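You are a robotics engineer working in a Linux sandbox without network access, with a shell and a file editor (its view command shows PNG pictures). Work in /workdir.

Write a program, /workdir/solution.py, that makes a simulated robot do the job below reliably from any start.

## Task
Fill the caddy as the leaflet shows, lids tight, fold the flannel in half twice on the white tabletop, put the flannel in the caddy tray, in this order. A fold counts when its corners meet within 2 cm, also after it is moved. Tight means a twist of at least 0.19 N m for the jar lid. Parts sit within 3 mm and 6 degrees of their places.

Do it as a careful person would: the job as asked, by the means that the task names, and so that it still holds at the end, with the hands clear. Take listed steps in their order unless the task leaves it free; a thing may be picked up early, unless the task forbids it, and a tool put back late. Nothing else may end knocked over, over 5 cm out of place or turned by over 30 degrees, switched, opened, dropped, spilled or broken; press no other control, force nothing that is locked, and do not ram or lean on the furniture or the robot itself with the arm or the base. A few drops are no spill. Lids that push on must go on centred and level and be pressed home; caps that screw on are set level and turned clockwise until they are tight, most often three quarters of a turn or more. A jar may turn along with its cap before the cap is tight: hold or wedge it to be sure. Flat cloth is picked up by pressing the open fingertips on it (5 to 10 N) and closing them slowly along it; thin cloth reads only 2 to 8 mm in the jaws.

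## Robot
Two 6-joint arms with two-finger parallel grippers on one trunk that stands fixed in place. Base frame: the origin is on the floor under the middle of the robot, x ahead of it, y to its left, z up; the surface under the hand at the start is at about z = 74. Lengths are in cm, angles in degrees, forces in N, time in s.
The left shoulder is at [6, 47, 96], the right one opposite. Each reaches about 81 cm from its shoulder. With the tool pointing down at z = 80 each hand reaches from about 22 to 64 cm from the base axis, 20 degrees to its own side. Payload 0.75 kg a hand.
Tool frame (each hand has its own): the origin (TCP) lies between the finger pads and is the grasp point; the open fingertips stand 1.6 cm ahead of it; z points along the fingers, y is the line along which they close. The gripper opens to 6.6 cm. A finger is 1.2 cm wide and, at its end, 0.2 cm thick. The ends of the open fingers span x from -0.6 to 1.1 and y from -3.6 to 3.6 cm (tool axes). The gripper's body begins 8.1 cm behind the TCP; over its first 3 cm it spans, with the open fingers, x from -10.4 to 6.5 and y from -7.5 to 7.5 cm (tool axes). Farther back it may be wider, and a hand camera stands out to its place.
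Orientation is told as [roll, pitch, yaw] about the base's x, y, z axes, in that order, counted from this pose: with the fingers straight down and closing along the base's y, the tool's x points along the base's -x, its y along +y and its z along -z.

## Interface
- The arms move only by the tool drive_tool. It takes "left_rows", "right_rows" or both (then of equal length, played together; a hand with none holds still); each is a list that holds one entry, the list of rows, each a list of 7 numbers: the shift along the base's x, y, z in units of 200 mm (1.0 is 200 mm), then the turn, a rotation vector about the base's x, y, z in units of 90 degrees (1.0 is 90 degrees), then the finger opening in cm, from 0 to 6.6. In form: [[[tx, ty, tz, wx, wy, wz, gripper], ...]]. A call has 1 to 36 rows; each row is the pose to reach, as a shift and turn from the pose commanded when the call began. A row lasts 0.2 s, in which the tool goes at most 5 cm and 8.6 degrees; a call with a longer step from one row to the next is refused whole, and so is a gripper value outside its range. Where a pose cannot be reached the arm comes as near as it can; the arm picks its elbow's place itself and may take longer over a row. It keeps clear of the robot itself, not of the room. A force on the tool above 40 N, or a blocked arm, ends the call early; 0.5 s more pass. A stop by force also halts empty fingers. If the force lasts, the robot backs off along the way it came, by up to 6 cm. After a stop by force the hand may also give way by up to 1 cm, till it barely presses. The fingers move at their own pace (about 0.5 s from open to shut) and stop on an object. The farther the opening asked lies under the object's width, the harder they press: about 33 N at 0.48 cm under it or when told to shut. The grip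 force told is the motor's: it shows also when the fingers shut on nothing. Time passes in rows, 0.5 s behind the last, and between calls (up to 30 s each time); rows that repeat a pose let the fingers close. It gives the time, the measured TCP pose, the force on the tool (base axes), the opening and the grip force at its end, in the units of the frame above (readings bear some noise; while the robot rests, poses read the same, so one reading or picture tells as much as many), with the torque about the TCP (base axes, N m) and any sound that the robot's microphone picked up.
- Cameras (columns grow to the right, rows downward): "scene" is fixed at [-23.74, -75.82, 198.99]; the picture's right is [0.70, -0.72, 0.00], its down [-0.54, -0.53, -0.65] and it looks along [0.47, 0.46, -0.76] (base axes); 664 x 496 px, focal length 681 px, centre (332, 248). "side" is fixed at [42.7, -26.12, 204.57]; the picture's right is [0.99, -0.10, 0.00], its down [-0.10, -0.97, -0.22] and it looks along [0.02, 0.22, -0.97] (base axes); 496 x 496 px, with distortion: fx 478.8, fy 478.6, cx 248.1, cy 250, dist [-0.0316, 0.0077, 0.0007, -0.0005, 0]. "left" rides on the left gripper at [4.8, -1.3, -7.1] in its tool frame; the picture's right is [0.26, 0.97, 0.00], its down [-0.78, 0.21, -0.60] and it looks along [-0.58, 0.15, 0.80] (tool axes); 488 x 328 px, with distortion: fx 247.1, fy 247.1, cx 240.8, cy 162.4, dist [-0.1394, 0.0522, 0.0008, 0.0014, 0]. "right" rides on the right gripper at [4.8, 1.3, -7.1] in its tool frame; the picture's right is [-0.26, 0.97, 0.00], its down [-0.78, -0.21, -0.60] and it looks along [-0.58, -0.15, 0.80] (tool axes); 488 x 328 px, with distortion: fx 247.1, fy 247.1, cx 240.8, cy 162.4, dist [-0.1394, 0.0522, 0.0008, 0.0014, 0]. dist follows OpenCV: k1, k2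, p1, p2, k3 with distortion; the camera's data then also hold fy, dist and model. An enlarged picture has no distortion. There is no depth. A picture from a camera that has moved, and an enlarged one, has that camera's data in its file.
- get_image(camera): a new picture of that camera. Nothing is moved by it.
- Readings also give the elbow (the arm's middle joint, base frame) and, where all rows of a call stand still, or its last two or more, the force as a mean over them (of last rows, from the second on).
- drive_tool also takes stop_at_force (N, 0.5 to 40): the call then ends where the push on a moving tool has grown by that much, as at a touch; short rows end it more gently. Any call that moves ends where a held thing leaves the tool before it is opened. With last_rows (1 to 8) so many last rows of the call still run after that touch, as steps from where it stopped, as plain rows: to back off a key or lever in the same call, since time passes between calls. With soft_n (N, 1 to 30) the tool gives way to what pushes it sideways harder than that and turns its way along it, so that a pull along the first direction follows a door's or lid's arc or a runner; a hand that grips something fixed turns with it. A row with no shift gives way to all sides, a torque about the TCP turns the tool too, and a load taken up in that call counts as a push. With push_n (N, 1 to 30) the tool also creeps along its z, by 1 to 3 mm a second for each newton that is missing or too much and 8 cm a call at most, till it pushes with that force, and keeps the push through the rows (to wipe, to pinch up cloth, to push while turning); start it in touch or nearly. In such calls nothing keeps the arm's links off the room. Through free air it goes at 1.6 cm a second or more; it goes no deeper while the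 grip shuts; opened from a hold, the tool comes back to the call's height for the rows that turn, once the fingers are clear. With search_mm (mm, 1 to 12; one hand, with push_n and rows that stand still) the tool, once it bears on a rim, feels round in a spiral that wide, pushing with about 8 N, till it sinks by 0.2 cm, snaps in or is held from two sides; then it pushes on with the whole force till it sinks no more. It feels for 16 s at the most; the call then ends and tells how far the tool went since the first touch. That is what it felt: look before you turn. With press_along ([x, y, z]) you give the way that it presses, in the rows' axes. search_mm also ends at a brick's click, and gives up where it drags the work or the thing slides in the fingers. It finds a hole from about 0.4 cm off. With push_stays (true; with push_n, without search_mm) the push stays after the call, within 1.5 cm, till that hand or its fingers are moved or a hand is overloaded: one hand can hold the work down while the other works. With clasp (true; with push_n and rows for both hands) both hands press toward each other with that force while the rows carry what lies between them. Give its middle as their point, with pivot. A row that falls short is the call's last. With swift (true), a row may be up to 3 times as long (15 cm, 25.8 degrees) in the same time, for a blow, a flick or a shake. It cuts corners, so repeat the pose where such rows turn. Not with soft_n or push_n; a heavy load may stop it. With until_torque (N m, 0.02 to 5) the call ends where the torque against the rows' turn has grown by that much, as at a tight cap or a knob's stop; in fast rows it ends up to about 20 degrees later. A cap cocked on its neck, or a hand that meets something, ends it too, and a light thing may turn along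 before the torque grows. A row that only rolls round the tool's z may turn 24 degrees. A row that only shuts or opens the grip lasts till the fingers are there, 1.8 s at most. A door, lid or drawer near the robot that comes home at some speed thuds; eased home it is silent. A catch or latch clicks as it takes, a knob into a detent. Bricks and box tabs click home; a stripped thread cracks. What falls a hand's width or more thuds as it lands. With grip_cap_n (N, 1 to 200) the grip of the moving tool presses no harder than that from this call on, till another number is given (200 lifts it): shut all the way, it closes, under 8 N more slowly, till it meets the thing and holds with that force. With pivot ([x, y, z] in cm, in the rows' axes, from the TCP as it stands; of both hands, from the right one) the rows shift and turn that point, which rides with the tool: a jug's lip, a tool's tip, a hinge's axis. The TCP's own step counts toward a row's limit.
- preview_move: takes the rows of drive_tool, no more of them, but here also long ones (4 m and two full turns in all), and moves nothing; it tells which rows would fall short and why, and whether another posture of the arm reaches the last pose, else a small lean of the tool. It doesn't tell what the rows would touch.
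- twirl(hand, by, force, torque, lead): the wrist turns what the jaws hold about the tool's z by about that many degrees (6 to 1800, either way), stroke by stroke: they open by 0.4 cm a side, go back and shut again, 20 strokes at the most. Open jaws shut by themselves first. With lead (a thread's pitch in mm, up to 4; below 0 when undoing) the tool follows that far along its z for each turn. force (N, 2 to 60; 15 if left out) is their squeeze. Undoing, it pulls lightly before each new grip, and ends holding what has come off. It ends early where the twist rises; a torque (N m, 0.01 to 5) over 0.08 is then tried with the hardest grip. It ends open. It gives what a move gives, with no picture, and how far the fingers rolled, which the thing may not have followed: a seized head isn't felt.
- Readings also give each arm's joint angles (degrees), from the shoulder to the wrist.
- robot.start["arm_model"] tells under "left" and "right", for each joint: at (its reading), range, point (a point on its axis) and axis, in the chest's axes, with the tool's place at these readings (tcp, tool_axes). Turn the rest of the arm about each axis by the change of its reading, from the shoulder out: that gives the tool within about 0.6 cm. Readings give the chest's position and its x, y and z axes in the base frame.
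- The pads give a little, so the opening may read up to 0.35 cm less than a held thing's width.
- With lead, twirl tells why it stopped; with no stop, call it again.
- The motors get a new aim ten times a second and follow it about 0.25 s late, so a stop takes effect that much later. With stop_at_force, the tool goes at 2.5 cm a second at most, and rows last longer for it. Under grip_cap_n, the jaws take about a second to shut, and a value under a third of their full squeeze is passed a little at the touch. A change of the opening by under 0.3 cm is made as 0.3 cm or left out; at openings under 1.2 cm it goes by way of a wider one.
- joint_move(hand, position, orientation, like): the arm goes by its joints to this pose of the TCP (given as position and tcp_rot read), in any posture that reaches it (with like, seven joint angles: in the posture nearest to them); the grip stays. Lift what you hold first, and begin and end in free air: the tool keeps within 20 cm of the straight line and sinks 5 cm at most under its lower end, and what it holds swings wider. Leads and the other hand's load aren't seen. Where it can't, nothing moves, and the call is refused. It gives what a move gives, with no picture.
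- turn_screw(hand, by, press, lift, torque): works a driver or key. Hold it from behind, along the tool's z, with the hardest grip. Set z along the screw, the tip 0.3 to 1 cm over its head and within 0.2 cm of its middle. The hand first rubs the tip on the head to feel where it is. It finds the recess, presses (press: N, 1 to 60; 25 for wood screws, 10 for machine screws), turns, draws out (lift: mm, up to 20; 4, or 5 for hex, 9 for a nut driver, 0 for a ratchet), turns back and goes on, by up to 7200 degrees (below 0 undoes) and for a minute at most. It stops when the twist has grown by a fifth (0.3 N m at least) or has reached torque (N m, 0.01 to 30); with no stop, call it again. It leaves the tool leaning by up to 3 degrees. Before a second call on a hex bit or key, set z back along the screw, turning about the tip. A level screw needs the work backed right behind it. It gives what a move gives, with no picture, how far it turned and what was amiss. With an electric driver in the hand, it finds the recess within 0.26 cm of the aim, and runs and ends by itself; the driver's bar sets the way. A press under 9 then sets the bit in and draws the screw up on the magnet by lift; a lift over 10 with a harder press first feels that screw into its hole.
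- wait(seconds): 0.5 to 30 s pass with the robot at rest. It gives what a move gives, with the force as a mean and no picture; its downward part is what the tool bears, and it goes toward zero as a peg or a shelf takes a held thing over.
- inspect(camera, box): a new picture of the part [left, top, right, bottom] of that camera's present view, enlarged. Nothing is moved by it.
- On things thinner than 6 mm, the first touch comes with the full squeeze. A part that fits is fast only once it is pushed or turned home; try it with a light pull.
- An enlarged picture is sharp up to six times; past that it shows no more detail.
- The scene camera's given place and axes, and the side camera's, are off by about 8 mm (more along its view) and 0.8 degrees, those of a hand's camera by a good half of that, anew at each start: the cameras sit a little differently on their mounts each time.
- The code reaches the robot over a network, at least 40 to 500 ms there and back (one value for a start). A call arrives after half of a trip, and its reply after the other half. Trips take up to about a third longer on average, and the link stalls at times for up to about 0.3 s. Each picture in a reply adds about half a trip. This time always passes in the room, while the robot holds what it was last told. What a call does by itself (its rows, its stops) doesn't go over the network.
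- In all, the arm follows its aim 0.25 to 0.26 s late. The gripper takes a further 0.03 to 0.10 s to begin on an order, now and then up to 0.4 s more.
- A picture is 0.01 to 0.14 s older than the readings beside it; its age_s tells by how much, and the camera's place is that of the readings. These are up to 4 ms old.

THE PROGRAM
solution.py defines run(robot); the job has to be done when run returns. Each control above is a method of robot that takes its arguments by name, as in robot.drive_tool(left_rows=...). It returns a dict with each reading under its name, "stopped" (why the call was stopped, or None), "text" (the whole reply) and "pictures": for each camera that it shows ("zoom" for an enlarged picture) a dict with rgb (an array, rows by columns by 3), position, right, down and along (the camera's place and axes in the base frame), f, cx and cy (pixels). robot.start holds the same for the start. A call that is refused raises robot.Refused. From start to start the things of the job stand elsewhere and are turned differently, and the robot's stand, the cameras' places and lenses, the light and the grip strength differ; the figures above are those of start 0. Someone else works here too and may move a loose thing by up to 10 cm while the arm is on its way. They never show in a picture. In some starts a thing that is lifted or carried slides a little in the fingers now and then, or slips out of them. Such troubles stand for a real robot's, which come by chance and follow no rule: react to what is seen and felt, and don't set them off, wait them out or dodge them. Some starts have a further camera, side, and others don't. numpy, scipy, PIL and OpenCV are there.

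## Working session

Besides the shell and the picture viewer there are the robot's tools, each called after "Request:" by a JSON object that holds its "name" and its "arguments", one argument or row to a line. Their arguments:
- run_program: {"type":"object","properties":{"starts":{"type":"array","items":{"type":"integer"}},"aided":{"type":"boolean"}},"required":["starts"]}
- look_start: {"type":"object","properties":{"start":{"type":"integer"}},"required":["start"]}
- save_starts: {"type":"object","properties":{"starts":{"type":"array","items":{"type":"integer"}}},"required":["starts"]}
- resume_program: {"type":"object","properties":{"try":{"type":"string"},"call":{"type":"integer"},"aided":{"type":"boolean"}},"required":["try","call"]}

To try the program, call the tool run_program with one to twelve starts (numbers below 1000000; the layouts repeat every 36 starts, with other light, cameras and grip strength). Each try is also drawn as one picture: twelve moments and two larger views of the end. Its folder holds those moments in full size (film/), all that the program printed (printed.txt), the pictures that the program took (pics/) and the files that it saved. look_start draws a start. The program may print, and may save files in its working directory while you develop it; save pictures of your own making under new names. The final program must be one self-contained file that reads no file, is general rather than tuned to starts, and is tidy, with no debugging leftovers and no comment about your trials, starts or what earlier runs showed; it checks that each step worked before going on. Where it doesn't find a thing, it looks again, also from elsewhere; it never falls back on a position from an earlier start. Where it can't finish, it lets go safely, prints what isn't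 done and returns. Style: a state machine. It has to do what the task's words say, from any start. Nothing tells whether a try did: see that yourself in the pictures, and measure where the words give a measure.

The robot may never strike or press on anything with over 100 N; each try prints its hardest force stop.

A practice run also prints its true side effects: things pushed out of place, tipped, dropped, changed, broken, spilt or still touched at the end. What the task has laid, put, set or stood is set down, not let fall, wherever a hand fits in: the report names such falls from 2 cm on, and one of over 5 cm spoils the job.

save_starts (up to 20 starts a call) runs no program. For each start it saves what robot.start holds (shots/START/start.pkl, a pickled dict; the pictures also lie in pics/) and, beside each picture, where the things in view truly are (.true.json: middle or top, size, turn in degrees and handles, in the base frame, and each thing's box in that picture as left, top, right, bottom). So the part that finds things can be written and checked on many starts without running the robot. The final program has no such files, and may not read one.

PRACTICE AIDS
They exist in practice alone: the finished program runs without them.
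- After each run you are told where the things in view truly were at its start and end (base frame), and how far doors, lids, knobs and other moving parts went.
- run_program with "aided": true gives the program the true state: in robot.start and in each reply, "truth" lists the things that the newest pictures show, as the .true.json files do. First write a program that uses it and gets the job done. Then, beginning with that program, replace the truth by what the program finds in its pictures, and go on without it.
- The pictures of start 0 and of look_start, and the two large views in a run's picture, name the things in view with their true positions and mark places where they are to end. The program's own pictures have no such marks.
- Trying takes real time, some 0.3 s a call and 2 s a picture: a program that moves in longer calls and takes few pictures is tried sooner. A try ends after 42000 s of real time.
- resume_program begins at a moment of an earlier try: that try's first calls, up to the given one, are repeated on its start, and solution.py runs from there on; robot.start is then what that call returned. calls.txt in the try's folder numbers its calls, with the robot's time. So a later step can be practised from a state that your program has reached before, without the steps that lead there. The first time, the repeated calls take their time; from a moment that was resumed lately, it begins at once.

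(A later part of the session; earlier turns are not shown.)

```bash
cd /workdir && cat src/37_parts.py src/40_eyes.py src/50_bench.py src/55_scout.py
```

```text
# ---------------------------------------------------------------- the loose parts

class Part:
    """A round part, described from the middle of its foot upward.

    Each entry of the profile is a radius, a height and the material of the
    surface up to the next entry (None where its look varies). The fingertips
    hold it at the height hold, where the jaws read width.
    """

    def __init__(self, name, colour, hold, width, *profile):
        self.name, self.colour, self.hold, self.width = name, colour, hold, width
        self.radii, self.heights = np.array([entry[:2] for entry in profile], float).T
        self.heights += 1e-3 * np.arange(len(profile))
        self.materials = np.array([entry[2] or "?" for entry in profile[:-1]] + [""])
        self.radius, self.top = self.radii.max(), self.heights.max()
        levels = np.linspace(0, len(profile) - 1, 4 * len(profile) - 3)
        rings = {(round(np.interp(k, range(len(profile)), self.radii), 1),
                  round(2 * np.interp(k, range(len(profile)), self.heights)) / 2) for k in levels}
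        self.skin = np.vstack([with_height(circle(round(5 * r) + 4) * r, min(z, self.top)) for r, z in sorted(rings)])
        self.outline = np.vstack([with_height(circle(10) * 1.06 * r, z)
                                  for r, z in zip(self.radii, self.heights) if r > 0.5])

    def first_hit(self, eye, points):
        """For rays from the eye: where they meet the part (1 is at the point), and what material."""
        rise, way = np.diff(self.heights), (points - eye)[:, None]
        slope = np.diff(self.radii) / rise
        r0, r1 = self.radii[:-1] + slope * (eye[2] - self.heights[:-1]), slope * way[..., 2]
        a, b = (way[..., :2] ** 2).sum(-1) - r1 ** 2, way[..., :2] @ eye[:2] - r0 * r1
        square = b * b - a * (eye[:2] @ eye[:2] - r0 ** 2)
        far = (np.multiply.outer([-1, 1], np.sqrt(np.maximum(square, 0))) - b) / np.where(a == 0, 1e-9, a)
        share = (eye[2] + far * way[..., 2] - self.heights[:-1]) / rise
        far = np.where((square >= 0) & (share >= 0) & (share <= 1), far, np.inf).min(0)
        return far.min(1), self.materials[np.where(np.isfinite(far.min(1)), far.argmin(1), -1)]

    def contours(self, eye):
        """Points, with their tangents, on the profile's circles and on the outlines of its walls."""
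        points, along = [], []
        for k, (r, z) in enumerate(zip(self.radii, self.heights)):
            if r > 0.2:
                ring = circle(round(16 * r) + 16)
                points.append(with_height(ring * r, z))
                along.append(np.cross(UP, with_height(ring, 0.0)))
            if k and abs(z - self.heights[k - 1]) > 0.4:
                slope = (r - self.radii[k - 1]) / (z - self.heights[k - 1])
                cosine = (r + slope * (eye[2] - z)) / max(length(eye[:2]), 1e-6)
                for side in (-1, 1) if abs(cosine) < 1 else ():
                    out = toward(heading(eye) + side * math.acos(cosine))
                    ends = out * self.radii[k - 1:k + 1, None] + UP * self.heights[k - 1:k + 1, None]
                    line = np.linspace(*ends, round(3 * length(ends[1] - ends[0])) + 3)[1:-1]
                    points.append(line)
                    along.append(np.tile(unit(ends[1] - ends[0]), (len(line), 1)))
        return np.vstack(points), np.vstack(along)

    def edges(self, view, pose, lowest=0.0):
        """The part's edges, from that height up, that this camera can see."""
        eye = carry(inverse(pose), view.eye)
        points, along = self.contours(eye)
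        across, distance = unit(np.cross(along, points - eye)), length(points - eye)
        pixel = across * (distance / view.focal[0])[:, None]
        (inner, outer), further = ([self.first_hit(eye, points + side * step * pixel)[1] for side in (-1, 1)]
                                   for step in (0.2, 1.2))
        keep = (((self.first_hit(eye, points)[0] - 1) * distance > -0.1) & (inner != outer)
                & (inner == further[0]) & (outer == further[1]) & (inner != "?") & (outer != "?")
                & (points[:, 2] >= lowest))
        swap = inner == ""
        return Edges(points[keep], along[keep], np.where(swap[:, None], -across, across)[keep],
                     np.where(swap, outer, inner)[keep], np.where(swap, inner, outer)[keep])


JAR = Part("jar", "shade", 2.8, 5.2,
           (0, 0, "grey"), (2.52, 0, "grey"), (2.6, 0.1, "grey"), (2.6, 4.35, "white"), (2.42, 4.6, "grey"),
           (2.42, 5.6, "white"), (2.17, 5.6, "grey"), (2.17, 0.3, "grey"), (0, 0.3, None))
SIEVE = Part("sieve", "red", 3.8, 1.36,
             (0, 0, "red"), (1.85, 0, "red"), (1.93, 1.4, "red"), (1.8, 1.47, "red"), (0.3, 0.3, "red"),
             (0.3, 3.45, "red"), (0.68, 3.45, "red"), (0.68, 4.6, "red"), (0.58, 4.7, "red"), (0, 4.7, None))
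LID = Part("lid", "deep teal", 0.35, 5.6,
           (0, 0, "teal"), (2.8, 0, "teal"), (2.8, 1.4, "teal"), (2.7, 1.5, "teal"), (0, 1.5, None))
BOTTLE = Part("bottle", "deep blue", 4.6, 3.2,
              (0, 0, "blue"), (1.5, 0, "blue"), (1.6, 0.12, "blue"), (1.6, 2.9, None), (1.6, 5.9, "blue"),
              (1.6, 6.9, "blue"), (1.48, 7.25, "blue"), (1.15, 7.55, "blue"), (0.8, 7.6, "light"),
              (0.8, 8.3, "light"), (0.3, 8.3, "light"), (0.24, 9.0, "light"), (0, 9.0, None))
CAP = Part("cap", "deep yellow", 0.45, 2.2,
           (0, 0, "yellow"), (1.1, 0, "yellow"), (1.1, 1.78, "yellow"), (0.98, 1.9, "yellow"), (0, 1.9, None))
LOUPE = Part("loupe", "black", 3.2, 4.1,
             (0, 0, "slate"), (1.5, 0, "slate"), (1.5, 1.75, None), (1.5, 2.25, "slate"), (1.52, 2.4, "slate"),
             (2.05, 4.3, "slate"), (2.0, 4.4, "slate"), (1.85, 4.4, None), (0, 1.0, None))
BRUSH = Part("brush", "beech", 3.4, 1.6,
             (0, 0, "beech"), (0.7, 0, "beech"), (0.8, 0.15, "beech"), (0.8, 5.4, "beech"), (0.68, 5.85, None),
             (0.66, 7.15, "black"), (0.82, 9.0, "black"), (0, 9.1, None))
PARTS = (JAR, SIEVE, LID, BOTTLE, CAP, LOUPE, BRUSH)


def colour_blobs(view, part):
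    """Pixel positions of patches that have the part's colour and about its size, the largest first."""
    mask = (view.material(part.colour) * view.clear > 0.5).astype(np.uint8)
    mask = cv2.morphologyEx(mask, cv2.MORPH_CLOSE, np.ones((3, 3), np.uint8))
    _, _, stats, middles = cv2.connectedComponentsWithStats(mask)
    places = view.on_level(middles[1:], TABLE_Z + part.top / 2)
    areas = stats[1:, cv2.CC_STAT_AREA] * (length(places - view.eye) / view.focal[0]) ** 2
    whole = part.radius * (2 * part.top + math.pi * part.radius)
    return [places[k] for k in np.argsort(-areas) if 0.02 * whole < areas[k] < 2.5 * whole]


def fit_standing(view, part, place, doubt, height_doubt=0.12):
    """Fit the upright part near a place that is off by up to doubt cm."""
    pose = frame(None, place)
    reach = view.focal[0] * doubt / length(place + part.top / 2 * UP - view.eye)
    if reach > 8:
        middle = place + part.top / 2 * UP
        shift = best_shift(view, pose, part.edges(view, pose), reach)
        pose = shifted(pose, view.on_level(view.project(middle) + shift, middle[2]) - middle)
    reaches = [r for r in (12, 8, 5) if r < reach / 2] + [4, 3, 2]
    return fit_model([view], part.edges, lambda v: shifted(pose, v), [1.0, 1.0, height_doubt], reaches)


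def convinces(fit, part, expected=False):
    """Whether enough of the part's edges were found; shadows easily pass for the white jar's."""
    return fit.support > (0.27 if expected else 0.58 if part is JAR else 0.42) and fit.count >= (60 if part is JAR else 15)


def merit(fit):
    return fit.support * fit.count ** 0.5
# ---------------------------------------------------------------- cameras and calibration

# Sections of a finger from its tip backward: z, lowest and highest x, thickness along y (tool axes).
FINGER = np.array([(1.6, -0.6, 0.62, 0.25), (-3.2, -1.0, 1.65, 2.4), (-4.3, -1.5, 2.2, 3.4), (-6.4, -1.5, 2.2, 4.2)])


def finger_points(width):
    """Corners of the fingers' convex pieces, in the tool frame."""
    return [np.array([(x, side * (width / 2 + y), z) for z, low, high, thick in FINGER[k:k + 2]
                      for x in (low, high) for y in (0, thick)])
            for side in (-1, 1) for k in range(len(FINGER) - 1)]


Sighting = namedtuple("Sighting", "camera q relative weight")


class Eyes:
    """Takes pictures, and keeps arms, cameras and caddy in one common frame."""

    ARM_SPREAD = np.array([1.2, 0.5, 0.5, 2.5, 2.5, 2.5, 0.35, 0.35, 0.4, 0.35, 0.35, 0.35])

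    def __init__(self, rig):
        self.rig = rig
        pictures = rig.robot.start["pictures"]
        self.arms = {arm.side: arm for arm in rig.arms}
        self.lenses = {name: View(picture, given_pose(picture), np.ones(3)) for name, picture in pictures.items()}
        self.white = {name: white_of(picture["rgb"]) for name, picture in pictures.items()}
        self.fixed = {name: given_pose(pictures[name]) for name in pictures if name not in self.arms}
        self.errors = np.zeros(24)
        self.sightings = []
        self.caddy = None

    def camera_pose(self, camera):
        arm = self.arms.get(camera)
        return arm.pose @ arm.mount if arm else self.fixed[camera]

    def look(self, camera, at=None, radius=0.0):
        """A new picture; given a point and a radius, enlarged to show that ball."""
        box = None if at is None else self.box(camera, at, radius)
        if box:
            picture = self.rig.robot.inspect(camera=camera, box=box)["pictures"]["zoom"]
        else:
            picture = self.rig.robot.get_image(camera=camera)["pictures"][camera]
        arm = self.arms.get(camera)
        if arm:
            arm.q = arm.kin.backward(given_pose(picture) @ inverse(arm.given_mount))
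        view = View(picture, self.camera_pose(camera), self.white[camera])
        if arm:
            for finger in finger_points(arm.width):
                view.hide(carry(arm.pose, finger))
        return view

    def box(self, camera, at, radius):
        lens = self.lenses[camera]
        local = carry(inverse(self.camera_pose(camera)), at)
        half = max(lens.focal[0] * radius / max(local[2], 1.0), lens.size[1] / 12)
        if half > 0.45 * lens.size[1]:
            return None
        middle = np.clip(lens.image_of(local), half, lens.size - half)
        return [int(v) for v in (*(middle - half), *(middle + half))]

    def note(self, arm, view, fit):
        """Keep what a hand's picture of the caddy tells about the arm."""
        noise = np.linalg.inv(fit.information + 1e-2 * np.eye(6)) + np.diag([0.02] * 3 + [0.04] * 3) ** 2
        self.sightings.append(Sighting(arm.side, arm.q.copy(), inverse(view.pose) @ fit.pose,
                                       np.linalg.cholesky(np.linalg.inv(noise)).T))

    def residuals(self, values):
        result = []
        for seen in self.sightings:
            arm = self.arms[seen.camera]
            errors = values[:12] if arm is self.rig.left else values[12:24]
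            camera = arm.kin.forward(seen.q + np.radians(errors[:6])) @ arm.given_mount @ nudge(errors[6:])
            off = inverse(camera @ seen.relative) @ table_pose(*values[24:])
            result.append(seen.weight @ np.append(off[:3, 3], np.degrees(cv2.Rodrigues(off[:3, :3])[0])))
        return np.array(result)

    def adjust(self):
        """Fit joint zeros, camera mounts and the caddy's stand to all sightings; returns the worst misfit."""
        first = np.concatenate([self.errors, table_values(self.caddy)])
        middle = np.where(np.arange(len(first)) < 24, 0.0, first)
        spread = np.concatenate([self.ARM_SPREAD, self.ARM_SPREAD, [3.0, 3.0, 6.0]])

        def cost(values):
            off = self.residuals(values)
            off = off / (1 + (length(off)[:, None] / 4) ** 2) ** 0.25
            return np.append(off, (values - middle) / spread)

        values = least_squares(cost, first, x_scale=spread, max_nfev=12).x
        self.errors, self.caddy = values[:24], table_pose(*values[24:])
        for arm, errors in zip(self.rig.arms, self.errors.reshape(2, 12)):
            arm.zero, arm.mount = np.radians(errors[:6]), arm.given_mount @ nudge(errors[6:])
        return length(self.residuals(values)).max()


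def aim_camera(arm, rotation, target, distance, ahead=0.25):
    """The hand's pose at which its camera sees the target ahead of the fingertips."""
    sight = rotation @ arm.mount[:3, :3] @ unit(np.array([0.0, -ahead, 1.0]))
    return frame(rotation, target - distance * sight - rotation @ arm.mount[:3, 3])


def calibration_poses(arm, caddy, count):
    """Poses that show the caddy to the hand's camera and differ as much as can be."""
    target, poses = carry(caddy, [0.0, -3.0, 2.0]), []
    outward = arm.bearing(target)
    near = arm.side == "right"
    for yaw in np.radians(np.arange(-100, 101, 20)) + outward:
        for lean in np.radians([0, 15, 30] if near else [0, 15, 30, 45]):
            for way in np.radians([-120, -60, 0, 60, 120] if lean else [0]) + outward:
                for distance in (22, 28, 36) if near else (30, 40, 50, 60):
                    pose = aim_camera(arm, hand_rotation(yaw, lean, way), target, distance)
                    x, y, z = pose[:3, 3] - TABLE_Z * UP
                    q = arm.joints_for(pose)
                    if (arm.reaches(pose, 40) and 15 < z < 32 and 20 < x < 44 + 0.3 * z and abs(q[3]) < 0.8
                            and abs(q[5]) < 2.2 and pose[2, 0] > -0.2):
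                        poses.append((q * [0.5, 1, 1, 2, 2, 1], pose))
    joints = np.array([q for q, _ in poses])
    chosen = [int(length(joints - joints.mean(0)).argmin())]
    while len(chosen) < count:
        chosen.append(int(length(joints[:, None] - joints[chosen]).min(1).argmax()))
    return [poses[k][1] for k in chosen[:1] + sorted(chosen[1:], key=lambda k: joints[k, 5])]
# ---------------------------------------------------------------- what stands where

# Where each part's foot belongs, in the caddy's frame.
SEATS = {part: np.array([*HOLES[hole][:2], HOLE_FLOOR + rise]) for part, hole, rise in (
    (JAR, "jar", 0.0), (SIEVE, "jar", 0.4), (LID, "jar", 4.5), (BOTTLE, "bottle", 0.0),
    (CAP, "bottle", 7.7), (LOUPE, "loupe", 0.0), (BRUSH, "brush", 0.0))}
CADDY_RIM = with_height(rectangle(CADDY_HALF, 30)[0], CADDY_TOP)

# The gripper's rail, bracket, camera and wrist as boxes (tool axes): lowest and highest x, half width, back and front z.
HAND_BOXES = ((-3.5, 3.5, 7.5, -12.0, -8.1), (-10.4, 0.0, 3.5, -14.0, -8.1), (2.5, 6.8, 3.7, -11.0, -6.0),
              (-4.0, 4.0, 4.0, -24.0, -8.1))
HAND_CORNERS = np.array([(x, side * y, z) for x, y, z in (
    (-10.4, 4, -8.1), (-10.4, 3, -14), (6.8, 4, -6), (-3, 7.5, -8.1), (3, 7.5, -8.1), (0, 4, 1.6)) for side in (-1, 1)])


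def box_points(boxes, count):
    return np.array([point for low, high, half, back, front in boxes for point in itertools.product(
        np.linspace(low, high, count), np.linspace(-half, half, count + 1), np.linspace(back, front, count))])


HAND_SKIN = box_points(HAND_BOXES, 4)

# What the robot keeps off its own platform and waist joints: rail, bracket, camera, open fingers and wrist.
GUARDED = box_points(((-1.1, 1.1, 6.7, -12.2, -7.6), (-10.4, 0.0, 3.5, -13.0, -9.3), (2.5, 4.8, 1.0, -11.0, -7.4),
                      (-1.1, 1.5, 4.8, -8.0, -1.8), (-3.0, 3.0, 3.0, -24.0, -9.0)), 6)
PLATFORM_EDGE, PLATFORM_TOP, WAIST_RADIUS = 19.4, 84.6, 10.0


def hand_gap(points, width):
    """How far the hand, open that wide, stays from points given in its own frame."""
    x, y, z = points[:, 0], np.abs(points[:, 1]), points[:, 2]
    low, high, thick = (np.interp(-z, -FINGER[:, 0], FINGER[:, k]) for k in (1, 2, 3))
    boxes = ((low, high, width / 2 + thick, -8.1, FINGER[0, 0]), *HAND_BOXES)
    return min(np.max([a - x, x - b, y - half, back - z, z - front], axis=0).min(initial=9.0)
               for a, b, half, back, front in boxes)


class Bench:
    """The parts' places, and a map of where the tabletop is bare or covered by the flannel."""

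    STEP = 0.4

    def __init__(self, eyes):
        self.eyes = eyes
        self.loose = {}
        self.seated = []
        self.grid = table_grid(self.STEP)
        self.bare = np.zeros(self.grid.shape[:2], bool)
        self.cloth = np.zeros(self.grid.shape[:2], bool)
        self.sharpness = np.zeros(self.grid.shape[:2])
        self.far = np.array([58.0, 62.0])

    def seat(self, part):
        return carry(self.eyes.caddy, SEATS[part])

    def standing(self, but=()):
        """Each known part with the place of its foot."""
        places = {**self.loose, **{part: self.seat(part) for part in self.seated}}
        return {part: place for part, place in places.items() if part not in but}

    def hide_parts(self, view, but=()):
        for part, place in self.standing(but).items():
            view.hide(part.outline + place)

    def caddy_rim(self):
        return carry(self.eyes.caddy, CADDY_RIM)

    def obstacles(self, but=(), caddy=True):
        return np.vstack([self.caddy_rim() if caddy else np.zeros((0, 3))]
                         + [part.skin + place for part, place in self.standing(but).items()])

    def room_gap(self, pose):
        """How far the hand stays inside the space above the things; far below zero if it meets the robot."""
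        x, y, z = carry(pose, HAND_CORNERS).T
        guarded = carry(pose, GUARDED)
        gap = min((guarded[:, ::2] - (PLATFORM_EDGE, PLATFORM_TOP)).max(1).min(),
                  *(length((guarded - arm.kin.shoulder)[:, :2]).min() - WAIST_RADIUS for arm in self.eyes.rig.arms))
        far = self.far[0] if self.eyes.caddy is None else max(self.far[0], self.caddy_rim()[:, 0].max() + 1.0)
        return -9.0 if gap < 0 else min((far + 0.3 * (z - TABLE_Z) - x).min() + 1.0, (self.far[1] - y).min() + 1.0,
                                        gap + 0.9)

    def chart(self, view):
        """Enter what a picture shows of the tabletop, where it shows it best."""
        uv = view.project(self.grid)
        sight = self.grid - view.eye
        sharpness = ((sample(view.clear, uv) > 0.99) * (unit(sight) @ view.pose[:3, 2] > 0.6)
                     * np.abs(sight[..., 2]) / length(sight) ** 2)
        better = sharpness > self.sharpness
        self.bare[better] = sample(view.material("table"), uv)[better] > 0.5
        self.cloth[better] = sample(view.material("purple"), uv)[better] > 0.5
        self.sharpness[better] = sharpness[better]

    def cloth_under(self, part):
        """The flannel's middle if the part's foot reaches onto the flannel as charted, else None."""
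        count, labels, stats, _ = cv2.connectedComponentsWithStats(self.cloth.astype(np.uint8))
        if count < 2:
            return None
        box = cv2.minAreaRect(self.grid[labels == 1 + stats[1:, cv2.CC_STAT_AREA].argmax(), :2].astype(np.float32))
        inside = cv2.pointPolygonTest(cv2.boxPoints(box), self.loose[part][:2].tolist(), True)
        dbg('UNDER', part.name, -inside - part.radius)  #dbg
        return at_height(box[0], TABLE_Z) if inside > -part.radius - self.STEP else None

    def detect(self, view, part):
        """The best fit of a loose, upright part anywhere in the picture, or None."""
        fits = []
        for place in [p for p in colour_blobs(view, part)
                      if self.may_stand_at(p) and angle_between(view.eye - p, UP) < 52][:5]:
            fit = fit_standing(view, part, at_height(place, TABLE_Z), 1.0 + part.top / 5)
            if convinces(fit, part) and self.may_stand_at(fit.pose[:3, 3]):
                fits.append(fit)
        return max(fits, key=merit, default=None)

    def may_stand_at(self, place):
        in_caddy = np.all(np.abs(carry(inverse(self.eyes.caddy), place)[:2]) < CADDY_HALF)
        return 18.0 < place[0] < 72.0 and -45.0 < place[1] < 68.0 and not in_caddy

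    def put(self, part, place):
        self.loose[part] = at_height(place, TABLE_Z)
        self.far = np.maximum(self.far, place[:2] + [part.radius + 2.0, 8.0])

    def free_spots(self, part):
        """Places where the part could stand within both hands' reach, the handiest first."""
        size = 2 * math.ceil((part.radius + 0.6) / self.STEP) + 1
        disc = cv2.getStructuringElement(cv2.MORPH_ELLIPSE, (size, size))
        bare = cv2.morphologyEx(self.bare.astype(np.uint8), cv2.MORPH_CLOSE, np.ones((3, 3), np.uint8))
        on_bare, on_top = (cv2.erode(mask, disc)[::3, ::3] > 0 for mask in (bare, bare | self.cloth))
        spots = self.grid[::3, ::3]
        reach = np.max([length((spots - arm.kin.shoulder)[..., :2]) for arm in self.eyes.rig.arms], axis=0)
        cost = np.maximum(reach, 54.0) + 0.05 * reach + 12.0 * ~on_bare + np.maximum(26.0 - spots[..., 0], 0)
        for other, place in self.standing([part]).items():
            cost += 3.0 * np.maximum(5.0 + other.radius + part.radius / 2 - length((spots - place)[..., :2]), 0)
        off_caddy = (np.abs(carry(inverse(self.eyes.caddy), spots)[..., :2]) - CADDY_HALF).max(-1)
        usable = on_top & (reach < 64.0) & (off_caddy > part.radius + 2.5)
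        return spots[usable][np.argsort(cost[usable])]
# ---------------------------------------------------------------- looking for things

class Scout:
    """Moves the cameras about to calibrate the arms and to find caddy and parts."""

    TRAVEL_Z = TABLE_Z + 14.5

    def __init__(self, rig, eyes, bench):
        self.rig, self.eyes, self.bench = rig, eyes, bench

    def travel(self, arm, goal, level=TRAVEL_Z, grip=None, pace=4.0):
        """Go to a pose, passing over the things with the TCP no lower than that level."""
        ends = [arm.drawn_in(shifted(pose, max(level - pose[2, 3], 0) * UP)) for pose in (arm.pose, goal)]
        goals = ends[:1] * bool(arm.place[2] < level - 0.5) + ends[1:] + [goal] * bool(goal[2, 3] < level)
        self.rig.move(arm, *goals, pace=pace, grip=grip)

    def park(self, arm):
        """Take a hand out of the other one's way."""
        place = np.array([30.0, 42.0, 102.0] if arm is self.rig.left else [28.0, -50.0, 102.0])
        if length(arm.place - place) > 3 and arm.place[1] * np.sign(place[1]) < 32:
            self.travel(arm, frame(hand_rotation(arm.bearing(place)), place), pace=4.5)

    def hover(self, arm, x, y, height):
        """Bring the camera as near above a point of the table as the arm gets; False if it cannot."""
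        yaw = math.radians(-15 if arm is self.rig.left else 15)
        target = np.array([x, y, TABLE_Z])
        for lean in np.radians([0, 10, 20, 30, 40]):
            pose = aim_camera(arm, hand_rotation(yaw, lean, arm.bearing(target)), target, height + 8.0, 0.36)
            if arm.reaches(pose, 36) and self.bench.room_gap(pose) > 0:
                if abs(y) < 25 or y * arm.kin.shoulder[1] < 0:
                    self.park(self.rig.other(arm))
                self.travel(arm, pose, pace=4.5)
                return True
        return False

    def overlook(self, arm, x, y, height=28.0):
        return self.eyes.look(arm.side) if self.hover(arm, x, y, height) else None

    def update(self, view, best):
        """Enter the parts that the picture shows better than best ({part: merit}) tells."""
        for part in PARTS:
            fit = None if part in self.bench.seated else self.bench.detect(view, part)
            if fit and merit(fit) > best.get(part, 0):
                best[part] = merit(fit)
                self.bench.put(part, fit.pose[:3, 3])

    def survey(self, wanted=PARTS):
        """Look over the table until the wanted parts are found, and chart it anew."""
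        left, right = self.rig.arms
        self.bench.sharpness[:] = 0
        best = {}
        lookouts = [(right, 27, -5), (right, 42, -5), (left, 27, 18), (left, 30, 42), (left, 41, 36), (left, 53, 33),
                    (left, 50, 50), (left, 36, 54), (left, 24, 34), (left, 48, 18), (left, 60, 42), (right, 28, -25),
                    (right, 54, -15)]
        for count, (arm, x, y) in enumerate(lookouts):
            if count >= 6 and all(part in best for part in wanted):
                break
            view = self.overlook(arm, x, y)
            if view:
                self.bench.chart(view)
                self.update(view, best)
                dbg('survey', arm.side, x, y, {p.name: round(m, 1) for p, m in best.items()})  #dbg
        missing = [part.name for part in wanted if part not in best]
        if missing:
            raise Trouble("not found: " + ", ".join(missing))

    def locate(self, arm, part):
        """Look from above where the part was last seen; failing that, everywhere."""
        best = {}
        view = self.overlook(arm, *self.bench.loose[part][:2], 20.0) if part in self.bench.loose else None
        if view:
            self.update(view, best)
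        if part not in best:
            self.survey([part])

    def caddy_view(self, view, guess, least=35):
        """Take the caddy's stand from a picture, if that many of its edges pin it down near the guess."""
        last, self.eyes.caddy = self.eyes.caddy, guess
        self.bench.hide_parts(view)
        fit = sight_caddy(view, guess, 4.0)
        dbg('caddy_view', fit.support, fit.count, table_values(fit.pose), fit.spread[[0, 1, 5]])  #dbg
        seen = (fit.support > 0.6 and fit.count > least and fit.spread[:2].max() < 0.6
                and angle_between(fit.pose[:3, 2], UP) < 7)
        self.eyes.caddy = table_pose(*table_values(fit.pose)) if seen else last
        return seen

    def caddy_unmoved(self, view):
        self.bench.hide_parts(view)
        fit = sight_caddy(view, self.eyes.caddy, 1.0)
        dbg('unmoved', fit.support, fit.count, fit.pose[:3, 3] - self.eyes.caddy[:3, 3])  #dbg
        return fit.support > 0.7 and fit.count > 12 and length(fit.pose[:2, 3] - self.eyes.caddy[:2, 3]) < 2.0

    def find_caddy(self, look=None, least=90, aside=0.0):
        """Search for the caddy anywhere on the right hand's side of the table, aiming that far to its right."""
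        arm, last = self.rig.right, self.eyes.caddy
        near = [] if last is None else [tuple(last[:2, 3])]
        for x, y in near + [(42, -28), (50, -22), (36, -36), (52, -36), (34, -18)]:
            if self.hover(arm, x, y - aside, 32.0):
                view = look() if look else self.eyes.look(arm.side)
                if self.caddy_view(view, search_caddy(view, last), least):
                    return
        raise Trouble("the caddy is not in sight")

    def calibrate(self):
        """Show the caddy to each hand's camera from many sides, and fit the arms to the pictures."""
        self.eyes.sightings = []
        self.find_caddy()
        for arm in (self.rig.right, self.rig.left):
            self.park(self.rig.other(arm))
            seen, misfit = 0, 0.0
            for pose in calibration_poses(arm, self.eyes.caddy, 8):
                self.rig.move(arm, pose, pace=4.5)
                view = self.eyes.look(arm.side, carry(self.eyes.caddy, 2 * UP), 26.0 if seen < 2 else 21.0)
                fit = sight_caddy(view, self.eyes.caddy, 9.0 if seen < 2 else 5.0)
                if fit.support > 0.6 and fit.count > 60:
                    self.eyes.note(arm, view, fit)
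                    seen, misfit = seen + 1, self.eyes.adjust()
                dbg('calib', arm.side, arm.place, fit.support, fit.count, misfit, table_values(self.eyes.caddy))  #dbg
            if seen < 6 or misfit > 6:
                raise Trouble("the pictures of the caddy do not agree")
```

```bash
cd /workdir && cat src/60_handling.py src/62_fitting.py
```

```text
# ---------------------------------------------------------------- handling the parts

PAD = np.array([0.0, 0.0, 0.9])
Plan = namedtuple("Plan", "score lean pick_yaw place_yaw")

# What a part is set into or onto, and the height of that rim above the part's seat.
HOSTS = {SIEVE: (JAR, 5.2), LID: (JAR, 1.1), CAP: (BOTTLE, 1.3)}


def grasp_pose(part, foot, yaw, lean):
    """The hand's pose for holding an upright part; lean tips the hand about its closing axis."""
    rotation = hand_rotation(yaw, lean)
    return frame(rotation, foot + (part.hold + 0.7 + 0.5 * math.sin(abs(lean))) * UP - rotation @ PAD)


def opening_for(part, room):
    return min(Arm.OPEN, part.width + 2 * room)


class Handler:
    """Picks parts up and sets them down on the table."""

    def __init__(self, rig, eyes, bench, scout):
        self.rig, self.eyes, self.bench, self.scout = rig, eyes, bench, scout
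        self.held = None
        self.way_back = None
        self.on_top = None
        self.failed_picks = []

    def best_yaw(self, arm, part, foot, lean, obstacles):
        """The score and yaw of the hand's freest approach to a part that stands there."""
        options = [(-9.0, 0.0)]
        for turned in np.radians(np.arange(-150, 151, 15)):
            yaw = arm.bearing(foot) + turned
            pose = grasp_pose(part, foot, yaw, lean)
            if arm.reaches(pose, 28) and arm.reaches(shifted(pose, 11 * UP), 15):
                gap = min(hand_gap(carry(inverse(pose), obstacles), opening_for(part, 0.8)),
                          self.bench.room_gap(pose), 1.8)
                failures = sum(tried[:2] == (arm, part) and length(tried[2] - foot) < 2 and abs(tried[3] - yaw) < 0.6
                               for tried in self.failed_picks)
                options.append((gap - 0.15 * abs(turned) - 1.5 * abs(lean) - 0.6 * failures, yaw))
        return max(options)

    def around_seat(self, part):
        return self.bench.obstacles([part, SIEVE, *HOSTS.get(part, ())[:1]], False)

    def plan(self, arm, part, source, target=None):
        """The best way for a hand to take the part from source to a spot on the table or to its seat."""
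        around = self.bench.obstacles([part])
        there = around if target is not None else self.around_seat(part)
        plans = []
        for lean in np.radians([0] if part in (SIEVE, LID) and target is None else [0, 12, -12, 24]):
            scores, yaws = zip(self.best_yaw(arm, part, source, lean, around),
                               self.best_yaw(arm, part, self.bench.seat(part) if target is None else target, lean, there))
            plans.append(Plan(min(scores), lean, *yaws))
            if min(scores) > 1.2:
                break
        return max(plans)

    def staging(self, part):
        """A spot where the left hand can leave the part for the right one, and the left hand's plan."""
        options = []
        for spot in self.bench.free_spots(part)[:60:3]:
            plan = self.plan(self.rig.left, part, self.bench.loose[part], spot)
            options.append((min(plan.score, self.plan(self.rig.right, part, spot).score), -len(options), spot, plan))
            if options[-1][0] > 0.9:
                break
        if not options or max(options)[0] < -0.3:
            raise Trouble(f"no way to hand the {part.name} over")
        return max(options)[2:]

    def grip(self, arm, part, plan):
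        """Close the fingers on the part, after a close look has shown where exactly it stands."""
        rig, foot = self.rig, self.bench.loose[part]
        above = (part.top - part.hold + 2.0) * UP
        self.failed_picks.append((arm, part, foot, plan.pick_yaw))
        self.scout.park(rig.other(arm))
        self.scout.travel(arm, shifted(grasp_pose(part, foot, plan.pick_yaw, plan.lean), above), grip=Arm.OPEN)
        view = self.eyes.look(arm.side, foot + part.top / 2 * UP, part.radius + part.top / 4 + 1.5)
        fit = fit_standing(view, part, foot, 1.2, 0.4)
        dbg('pick', arm.side, part.name, np.array(plan), 'fit', fit.pose[:3, 3] - foot, fit.support, fit.count)  #dbg
        show('pick', view, part, fit.pose)  #dbg
        if not convinces(fit, part, True):
            raise Trouble(f"the {part.name} is not where it was")
        foot = view.on_level(view.project(fit.pose[:3, 3]), max(fit.pose[2, 3], TABLE_Z - 0.25))
        self.bench.put(part, foot)
        goal = grasp_pose(part, foot, plan.pick_yaw, plan.lean)
        rig.move(arm, shifted(goal, above - 0.8 * UP), pace=1.0, grip=opening_for(part, 0.8))
        rig.move(arm, shifted(goal, 0.5 * UP), pace=1.3)
        miss = rig.settle(arm, goal, PAD[2], 0.1, 3)
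        rig.set_grip(arm, part.width - 0.3, 4)
        rig.set_grip(arm, 0.0)
        dbg('gripped', arm.width, miss, arm.place - goal[:3, 3])  #dbg
        if abs(arm.width - part.width + 0.15) > 0.45:
            raise Trouble(f"the {part.name} is not in the jaws")
        self.held = inverse(arm.pose) @ frame(None, foot)
        self.held[1, 3] = 0.0
        self.way_back = (arm, part, foot, plan._replace(place_yaw=plan.pick_yaw))
        del self.bench.loose[part]

    def lift(self, arm, part):
        self.rig.move(arm, shifted(arm.pose, 2.5 * UP), pace=1.2)
        self.check_hold(arm, part, self.eyes.look(arm.side))
        self.failed_picks.pop()

    def check_hold(self, arm, part, view):
        """Measure how the part sits in the fingers; it may have slid since the last look."""
        if arm.width < 0.3:
            raise Trouble(f"the {part.name} slipped out of the fingers")
        pad = arm.pose @ frame(None, PAD)

        def refit(pose, reaches):
            return fit_model([view], part.edges, lambda v: pad @ nudge([*v, 0.0]) @ inverse(pad) @ pose,
                             [0.2, 0.08, 0.3, 0.7, 2.0], reaches)

        before = arm.pose @ self.held
        fit = refit(before, (14, 9, 6, 4, 3, 2))
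        dbg('hold', part.name, arm.width, fit.values, fit.spread, fit.support, fit.count)  #dbg
        if fit.support < 0.75:
            slid = max((fit_model([view], part.edges, lambda v, s=slide: before @ frame(None, v - s * UP),
                                  [0.04, 0.04, 0.2], (6, 4, 2)) for slide in np.arange(0, 2.5, 0.4)), key=merit)
            if before[2, 3] - slid.pose[2, 3] > 0.35:
                dbg('SLID', part.name, before[2, 3] - slid.pose[2, 3], merit(fit), merit(slid), merit(refit(slid.pose, (9, 6, 4, 3, 2))))  #dbg
                fit = max(fit, refit(slid.pose, (9, 6, 4, 3, 2)), key=merit)
        show('hold', view, part, fit.pose)  #dbg
        if fit.support > 0.4 and fit.count > 12:
            self.held = inverse(arm.pose) @ fit.pose
        elif abs(arm.width - part.width + 0.15) > 0.45:
            raise Trouble(f"the {part.name} has shifted in the fingers")

    def look_past(self, arm, part):
        """A picture in which the held part is measured and then ruled out."""
        view = self.eyes.look(arm.side)
        self.check_hold(arm, part, view)
        view.hide(carry(arm.pose @ self.held, part.outline), 3)
        return view

    def hand_for(self, foot, plan):
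        """The hand's pose that stands the held part upright on that point."""
        rotation = hand_rotation(plan.place_yaw, plan.lean)
        tilt = swing(rotation @ self.held[:3, 2], UP)
        if length(tilt) > math.radians(1.5):
            rotation = turn(tilt) @ rotation
        return frame(rotation, foot - rotation @ self.held[:3, 3])

    def bring(self, arm, foot, plan):
        """Carry the held part, clear of all others, until its foot is at that point."""
        goal = self.hand_for(foot, plan)
        self.scout.travel(arm, goal, goal[2, 3] - foot[2] + TABLE_Z + 12.0, pace=3.0)

    def let_go(self, arm, part, room):
        """Ease the force off, open the fingers a little and draw them straight up, off the part."""
        opening = opening_for(part, room)
        self.rig.play({arm: np.linspace(arm.q + arm.lag, arm.at_ease, 4)[1:]})
        self.held = None
        for _ in range(3):
            if not self.rig.play({arm: [arm.at_ease] * 4}, {arm: np.linspace(min(arm.width + 0.3, opening), opening, 3)}):
                break
        self.rig.move(arm, shifted(arm.pose, (part.top - part.hold + 2.5) * UP), pace=1.3)

    def set_down(self, arm, part, spot, plan):
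        self.bring(arm, spot + 2.0 * UP, plan)
        self.check_hold(arm, part, self.eyes.look(arm.side))
        goal = self.hand_for(spot, plan)
        self.rig.move(arm, shifted(goal, 0.6 * UP), pace=0.8)
        above = self.rig.press(arm, shifted(goal, -0.2 * UP), 3.0, 0.3)
        dbg('set_down', above - 0.2, arm.force)  #dbg
        self.bench.put(part, carry(arm.pose, self.held[:3, 3]))
        self.let_go(arm, part, 0.8)

    def put_back(self):
        """Stand a part that is still in the fingers where it was taken from."""
        if self.held is not None and self.way_back[0].width > max(self.way_back[0].grip, 0.3):
            self.set_down(*self.way_back)
        self.held = None
class Fitter(Handler):
    """Seats the parts in the caddy, with the right hand."""

    TIGHT = 0.22
    ROLL = 24.0
    NUDGES = 0.14 * np.array([(0, 0), (0, 0), (1, 0), (-1, 0), (0, 1), (0, -1)])

    def approach(self, arm, part, plan):
        """Carry the part over its seat, wherever the caddy now stands; returns the plan that suits."""
        for _ in range(3):
            self.bring(arm, at_height(self.bench.seat(part), TABLE_Z + 13.0 + 2.0 * (part is CAP)), plan)
            if self.scout.caddy_view(self.look_past(arm, part), self.eyes.caddy):
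                return plan
            self.scout.find_caddy(lambda: self.look_past(arm, part))
            score, yaw = self.best_yaw(arm, part, self.bench.seat(part), plan.lean, self.around_seat(part))
            if score < 0:
                raise Trouble(f"the {part.name}'s seat cannot be reached with this grip")
            plan = plan._replace(place_yaw=yaw)
        raise Trouble("the caddy is not where it was")

    def refit_caddy(self, view, part):
        """The caddy's pose as a close picture shows it around the part's seat."""
        self.bench.hide_parts(view)
        about = frame(None, self.bench.seat(part))
        fit = fit_model([view], caddy_edges, lambda v: about @ nudge(v) @ inverse(about) @ self.eyes.caddy,
                        [0.2, 0.2, 0.12, 0.3, 0.3, 0.3], (8, 6, 4, 3, 2))
        dbg('low', fit.values, fit.spread, fit.support, fit.count)  #dbg
        show('caddy', view, None, fit.pose)  #dbg
        if fit.support < 0.5:
            raise Trouble("the caddy is not where it was")
        return fit.pose

    def enter(self, arm, part, plan):
        """Lower the part past the rim of its seat; returns the hand's pose for the seated part."""
        rig, rim = self.rig, HOSTS.get(part, (None, CADDY_TOP - HOLE_FLOOR))[1]
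        for nudged in self.NUDGES:
            rig.move(arm, self.hand_for(self.bench.seat(part) + (rim + 2.2) * UP, plan), pace=2.0)
            seat = carry(self.refit_caddy(self.look_past(arm, part), part), SEATS[part])
            goal = self.hand_for(seat + rot_z(plan.place_yaw)[:, :2] @ nudged, plan)
            rig.move(arm, shifted(goal, (rim + 0.9) * UP), pace=1.2)
            miss = rig.settle(arm, shifted(goal, (rim + 0.4) * UP), self.held[2, 3])
            above = rig.press(arm, shifted(goal, (rim - 0.8) * UP), 0.0, 0.35)
            dbg('enter', part.name, miss, above, carry(arm.pose, self.held[:3, 3]) - seat, arm.force)  #dbg
            if above < (0.62 if part is LID else 0.3):
                return goal
            rig.move(arm, shifted(arm.pose, 1.2 * UP), pace=0.8)
        raise Trouble(f"the {part.name} does not go into its seat")

    def insert(self, arm, part, plan):
        """Take the held part to its seat and leave it there, a lid or cap tight."""
        goal = self.enter(arm, part, self.approach(arm, part, plan))
        if part is LID:
            self.catch_thread(arm, goal)
        else:
            # The fingers have room to open in the jar's mouth only while their tips are just inside it.
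            clear = self.bench.seat(part)[2] + part.hold + 0.6 - carry(goal, TIP)[2]
            rise, force = {SIEVE: (max(clear, 0.3), 0.0), CAP: (-0.2, 12.0)}.get(part, (-0.2, 4.0))
            above = self.rig.press(arm, shifted(goal, rise * UP), force, 0.7)
            dbg('down', above, rise, arm.place - goal[:3, 3], arm.force)  #dbg
            if above > (0.6 if part is SIEVE else 1.1):
                raise Trouble(f"the {part.name} is stuck on its way down")
        top = carry(goal, self.held[:3, 3]) + part.top * UP
        self.bench.seated.append(part)
        self.on_top = frame(goal[:3, :3], top - goal[:3, :3] @ TIP)
        self.let_go(arm, part, 0.22 if part is SIEVE else 0.6)

    def bear(self, arm, pose, push, wanted, roll=0.0):
        """Bear down in line with the pose, rolling the wrist; returns the push that comes nearer the wanted force."""
        q = arm.joints_for(frame(pose[:3, :3], at_height(pose[:3, 3], arm.place[2])))
        command = np.append(arm.pressing(q + arm.slack(q)[0], push)[:5], arm.q[5])
        stop = self.rig.play({arm: [command + step * np.eye(6)[5] for step in np.radians(np.linspace(0, roll, 4)[1:])]})
        dbg('bear', push, roll, 'tau', -arm.moment @ arm.pose[:3, 2], arm.force, arm.place - pose[:3, 3], (stop or '')[:40], spin(self.rig.robot))  #dbg
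        if stop:
            raise Trouble(stop)
        return float(np.clip(push + 0.5 * (wanted - arm.force[2]), wanted, 1.7 * wanted + 4.0))

    def catch_thread(self, arm, seated):
        push = 22.0
        for _ in range(min(6, int((165 - math.degrees(arm.q[5])) / self.ROLL))):
            push = self.bear(arm, seated, push, 15.0, self.ROLL)

    def tighten_lid(self):
        """Turn the lid clockwise under the fingertips, whose push holds the jar until the lid is tight."""
        rig, arm, twists = self.rig, self.rig.right, []
        begin = arm.pose_at(np.append(arm.joints_for(self.on_top)[:5], math.radians(-160)))
        for _ in range(5):
            self.scout.travel(arm, shifted(begin, 1.5 * UP), begin[2, 3] + 1.5, grip=4.2)
            rig.settle(arm, shifted(begin, 1.0 * UP), TIP[2], 0.08, 3)
            rig.press(arm, begin, 10.0)
            push, tight = 38.0, False
            while arm.q[5] < math.radians(140) and not tight:
                push = self.bear(arm, begin, push, 29.0, self.ROLL)
                twists.append(-arm.moment @ arm.pose[:3, 2])
                tight = len(twists) * self.ROLL > 560 and np.mean(twists[-5:]) > self.TIGHT
            rig.move(arm, shifted(arm.pose, (3.0 if tight else 1.2) * UP), pace=1.0)
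            if tight:
                return
        raise Trouble("the lid does not get tight")

    def press_cap(self):
        """Press the cap home with the shut fingertips."""
        rig, arm = self.rig, self.rig.right
        self.scout.travel(arm, shifted(self.on_top, 1.5 * UP), self.on_top[2, 3] + 1.5, grip=0.0, pace=1.5)
        rig.settle(arm, shifted(self.on_top, 0.8 * UP), TIP[2], 0.1, 3)
        rig.press(arm, shifted(self.on_top, -0.2 * UP), 12.0)
        push = 28.0
        for _ in range(8):
            push = self.bear(arm, self.on_top, push, 35.0)
            if arm.force[2] > 31.0:
                return rig.move(arm, shifted(self.on_top, 3.0 * UP), pace=1.0)
        raise Trouble("the cap could not be pressed firmly")

    def is_seated(self, part):
        """Look, from just above it, whether the part sits where it belongs."""
        arm, seat = self.rig.right, self.bench.seat(part)
        if arm.grip < Arm.OPEN:
            self.rig.set_grip(arm, Arm.OPEN)
        view = self.eyes.look(arm.side)
        hidden = 3.4 if part is SIEVE else CADDY_TOP - SEATS[part][2]
        fit = fit_model([view], lambda *seen: part.edges(*seen, hidden), lambda v: frame(None, seat) @ nudge([*v, 0.0]),
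                        [0.3, 0.3, 0.4, 2.0, 2.0], (10, 6, 4, 3, 2))
        show('done', view, part, fit.pose)  #dbg
        off = fit.pose[:3, 3] - carry(self.refit_caddy(view, part), SEATS[part])
        dbg('seated', part.name, off, fit.values[3:], fit.spread, fit.support, fit.count)  #dbg
        return (fit.support > 0.25 and length(off[:2]) < 0.4 and length(fit.values[3:]) < 5.0
                and off[2] < (0.25 if part in (LID, CAP) else 0.45))
```

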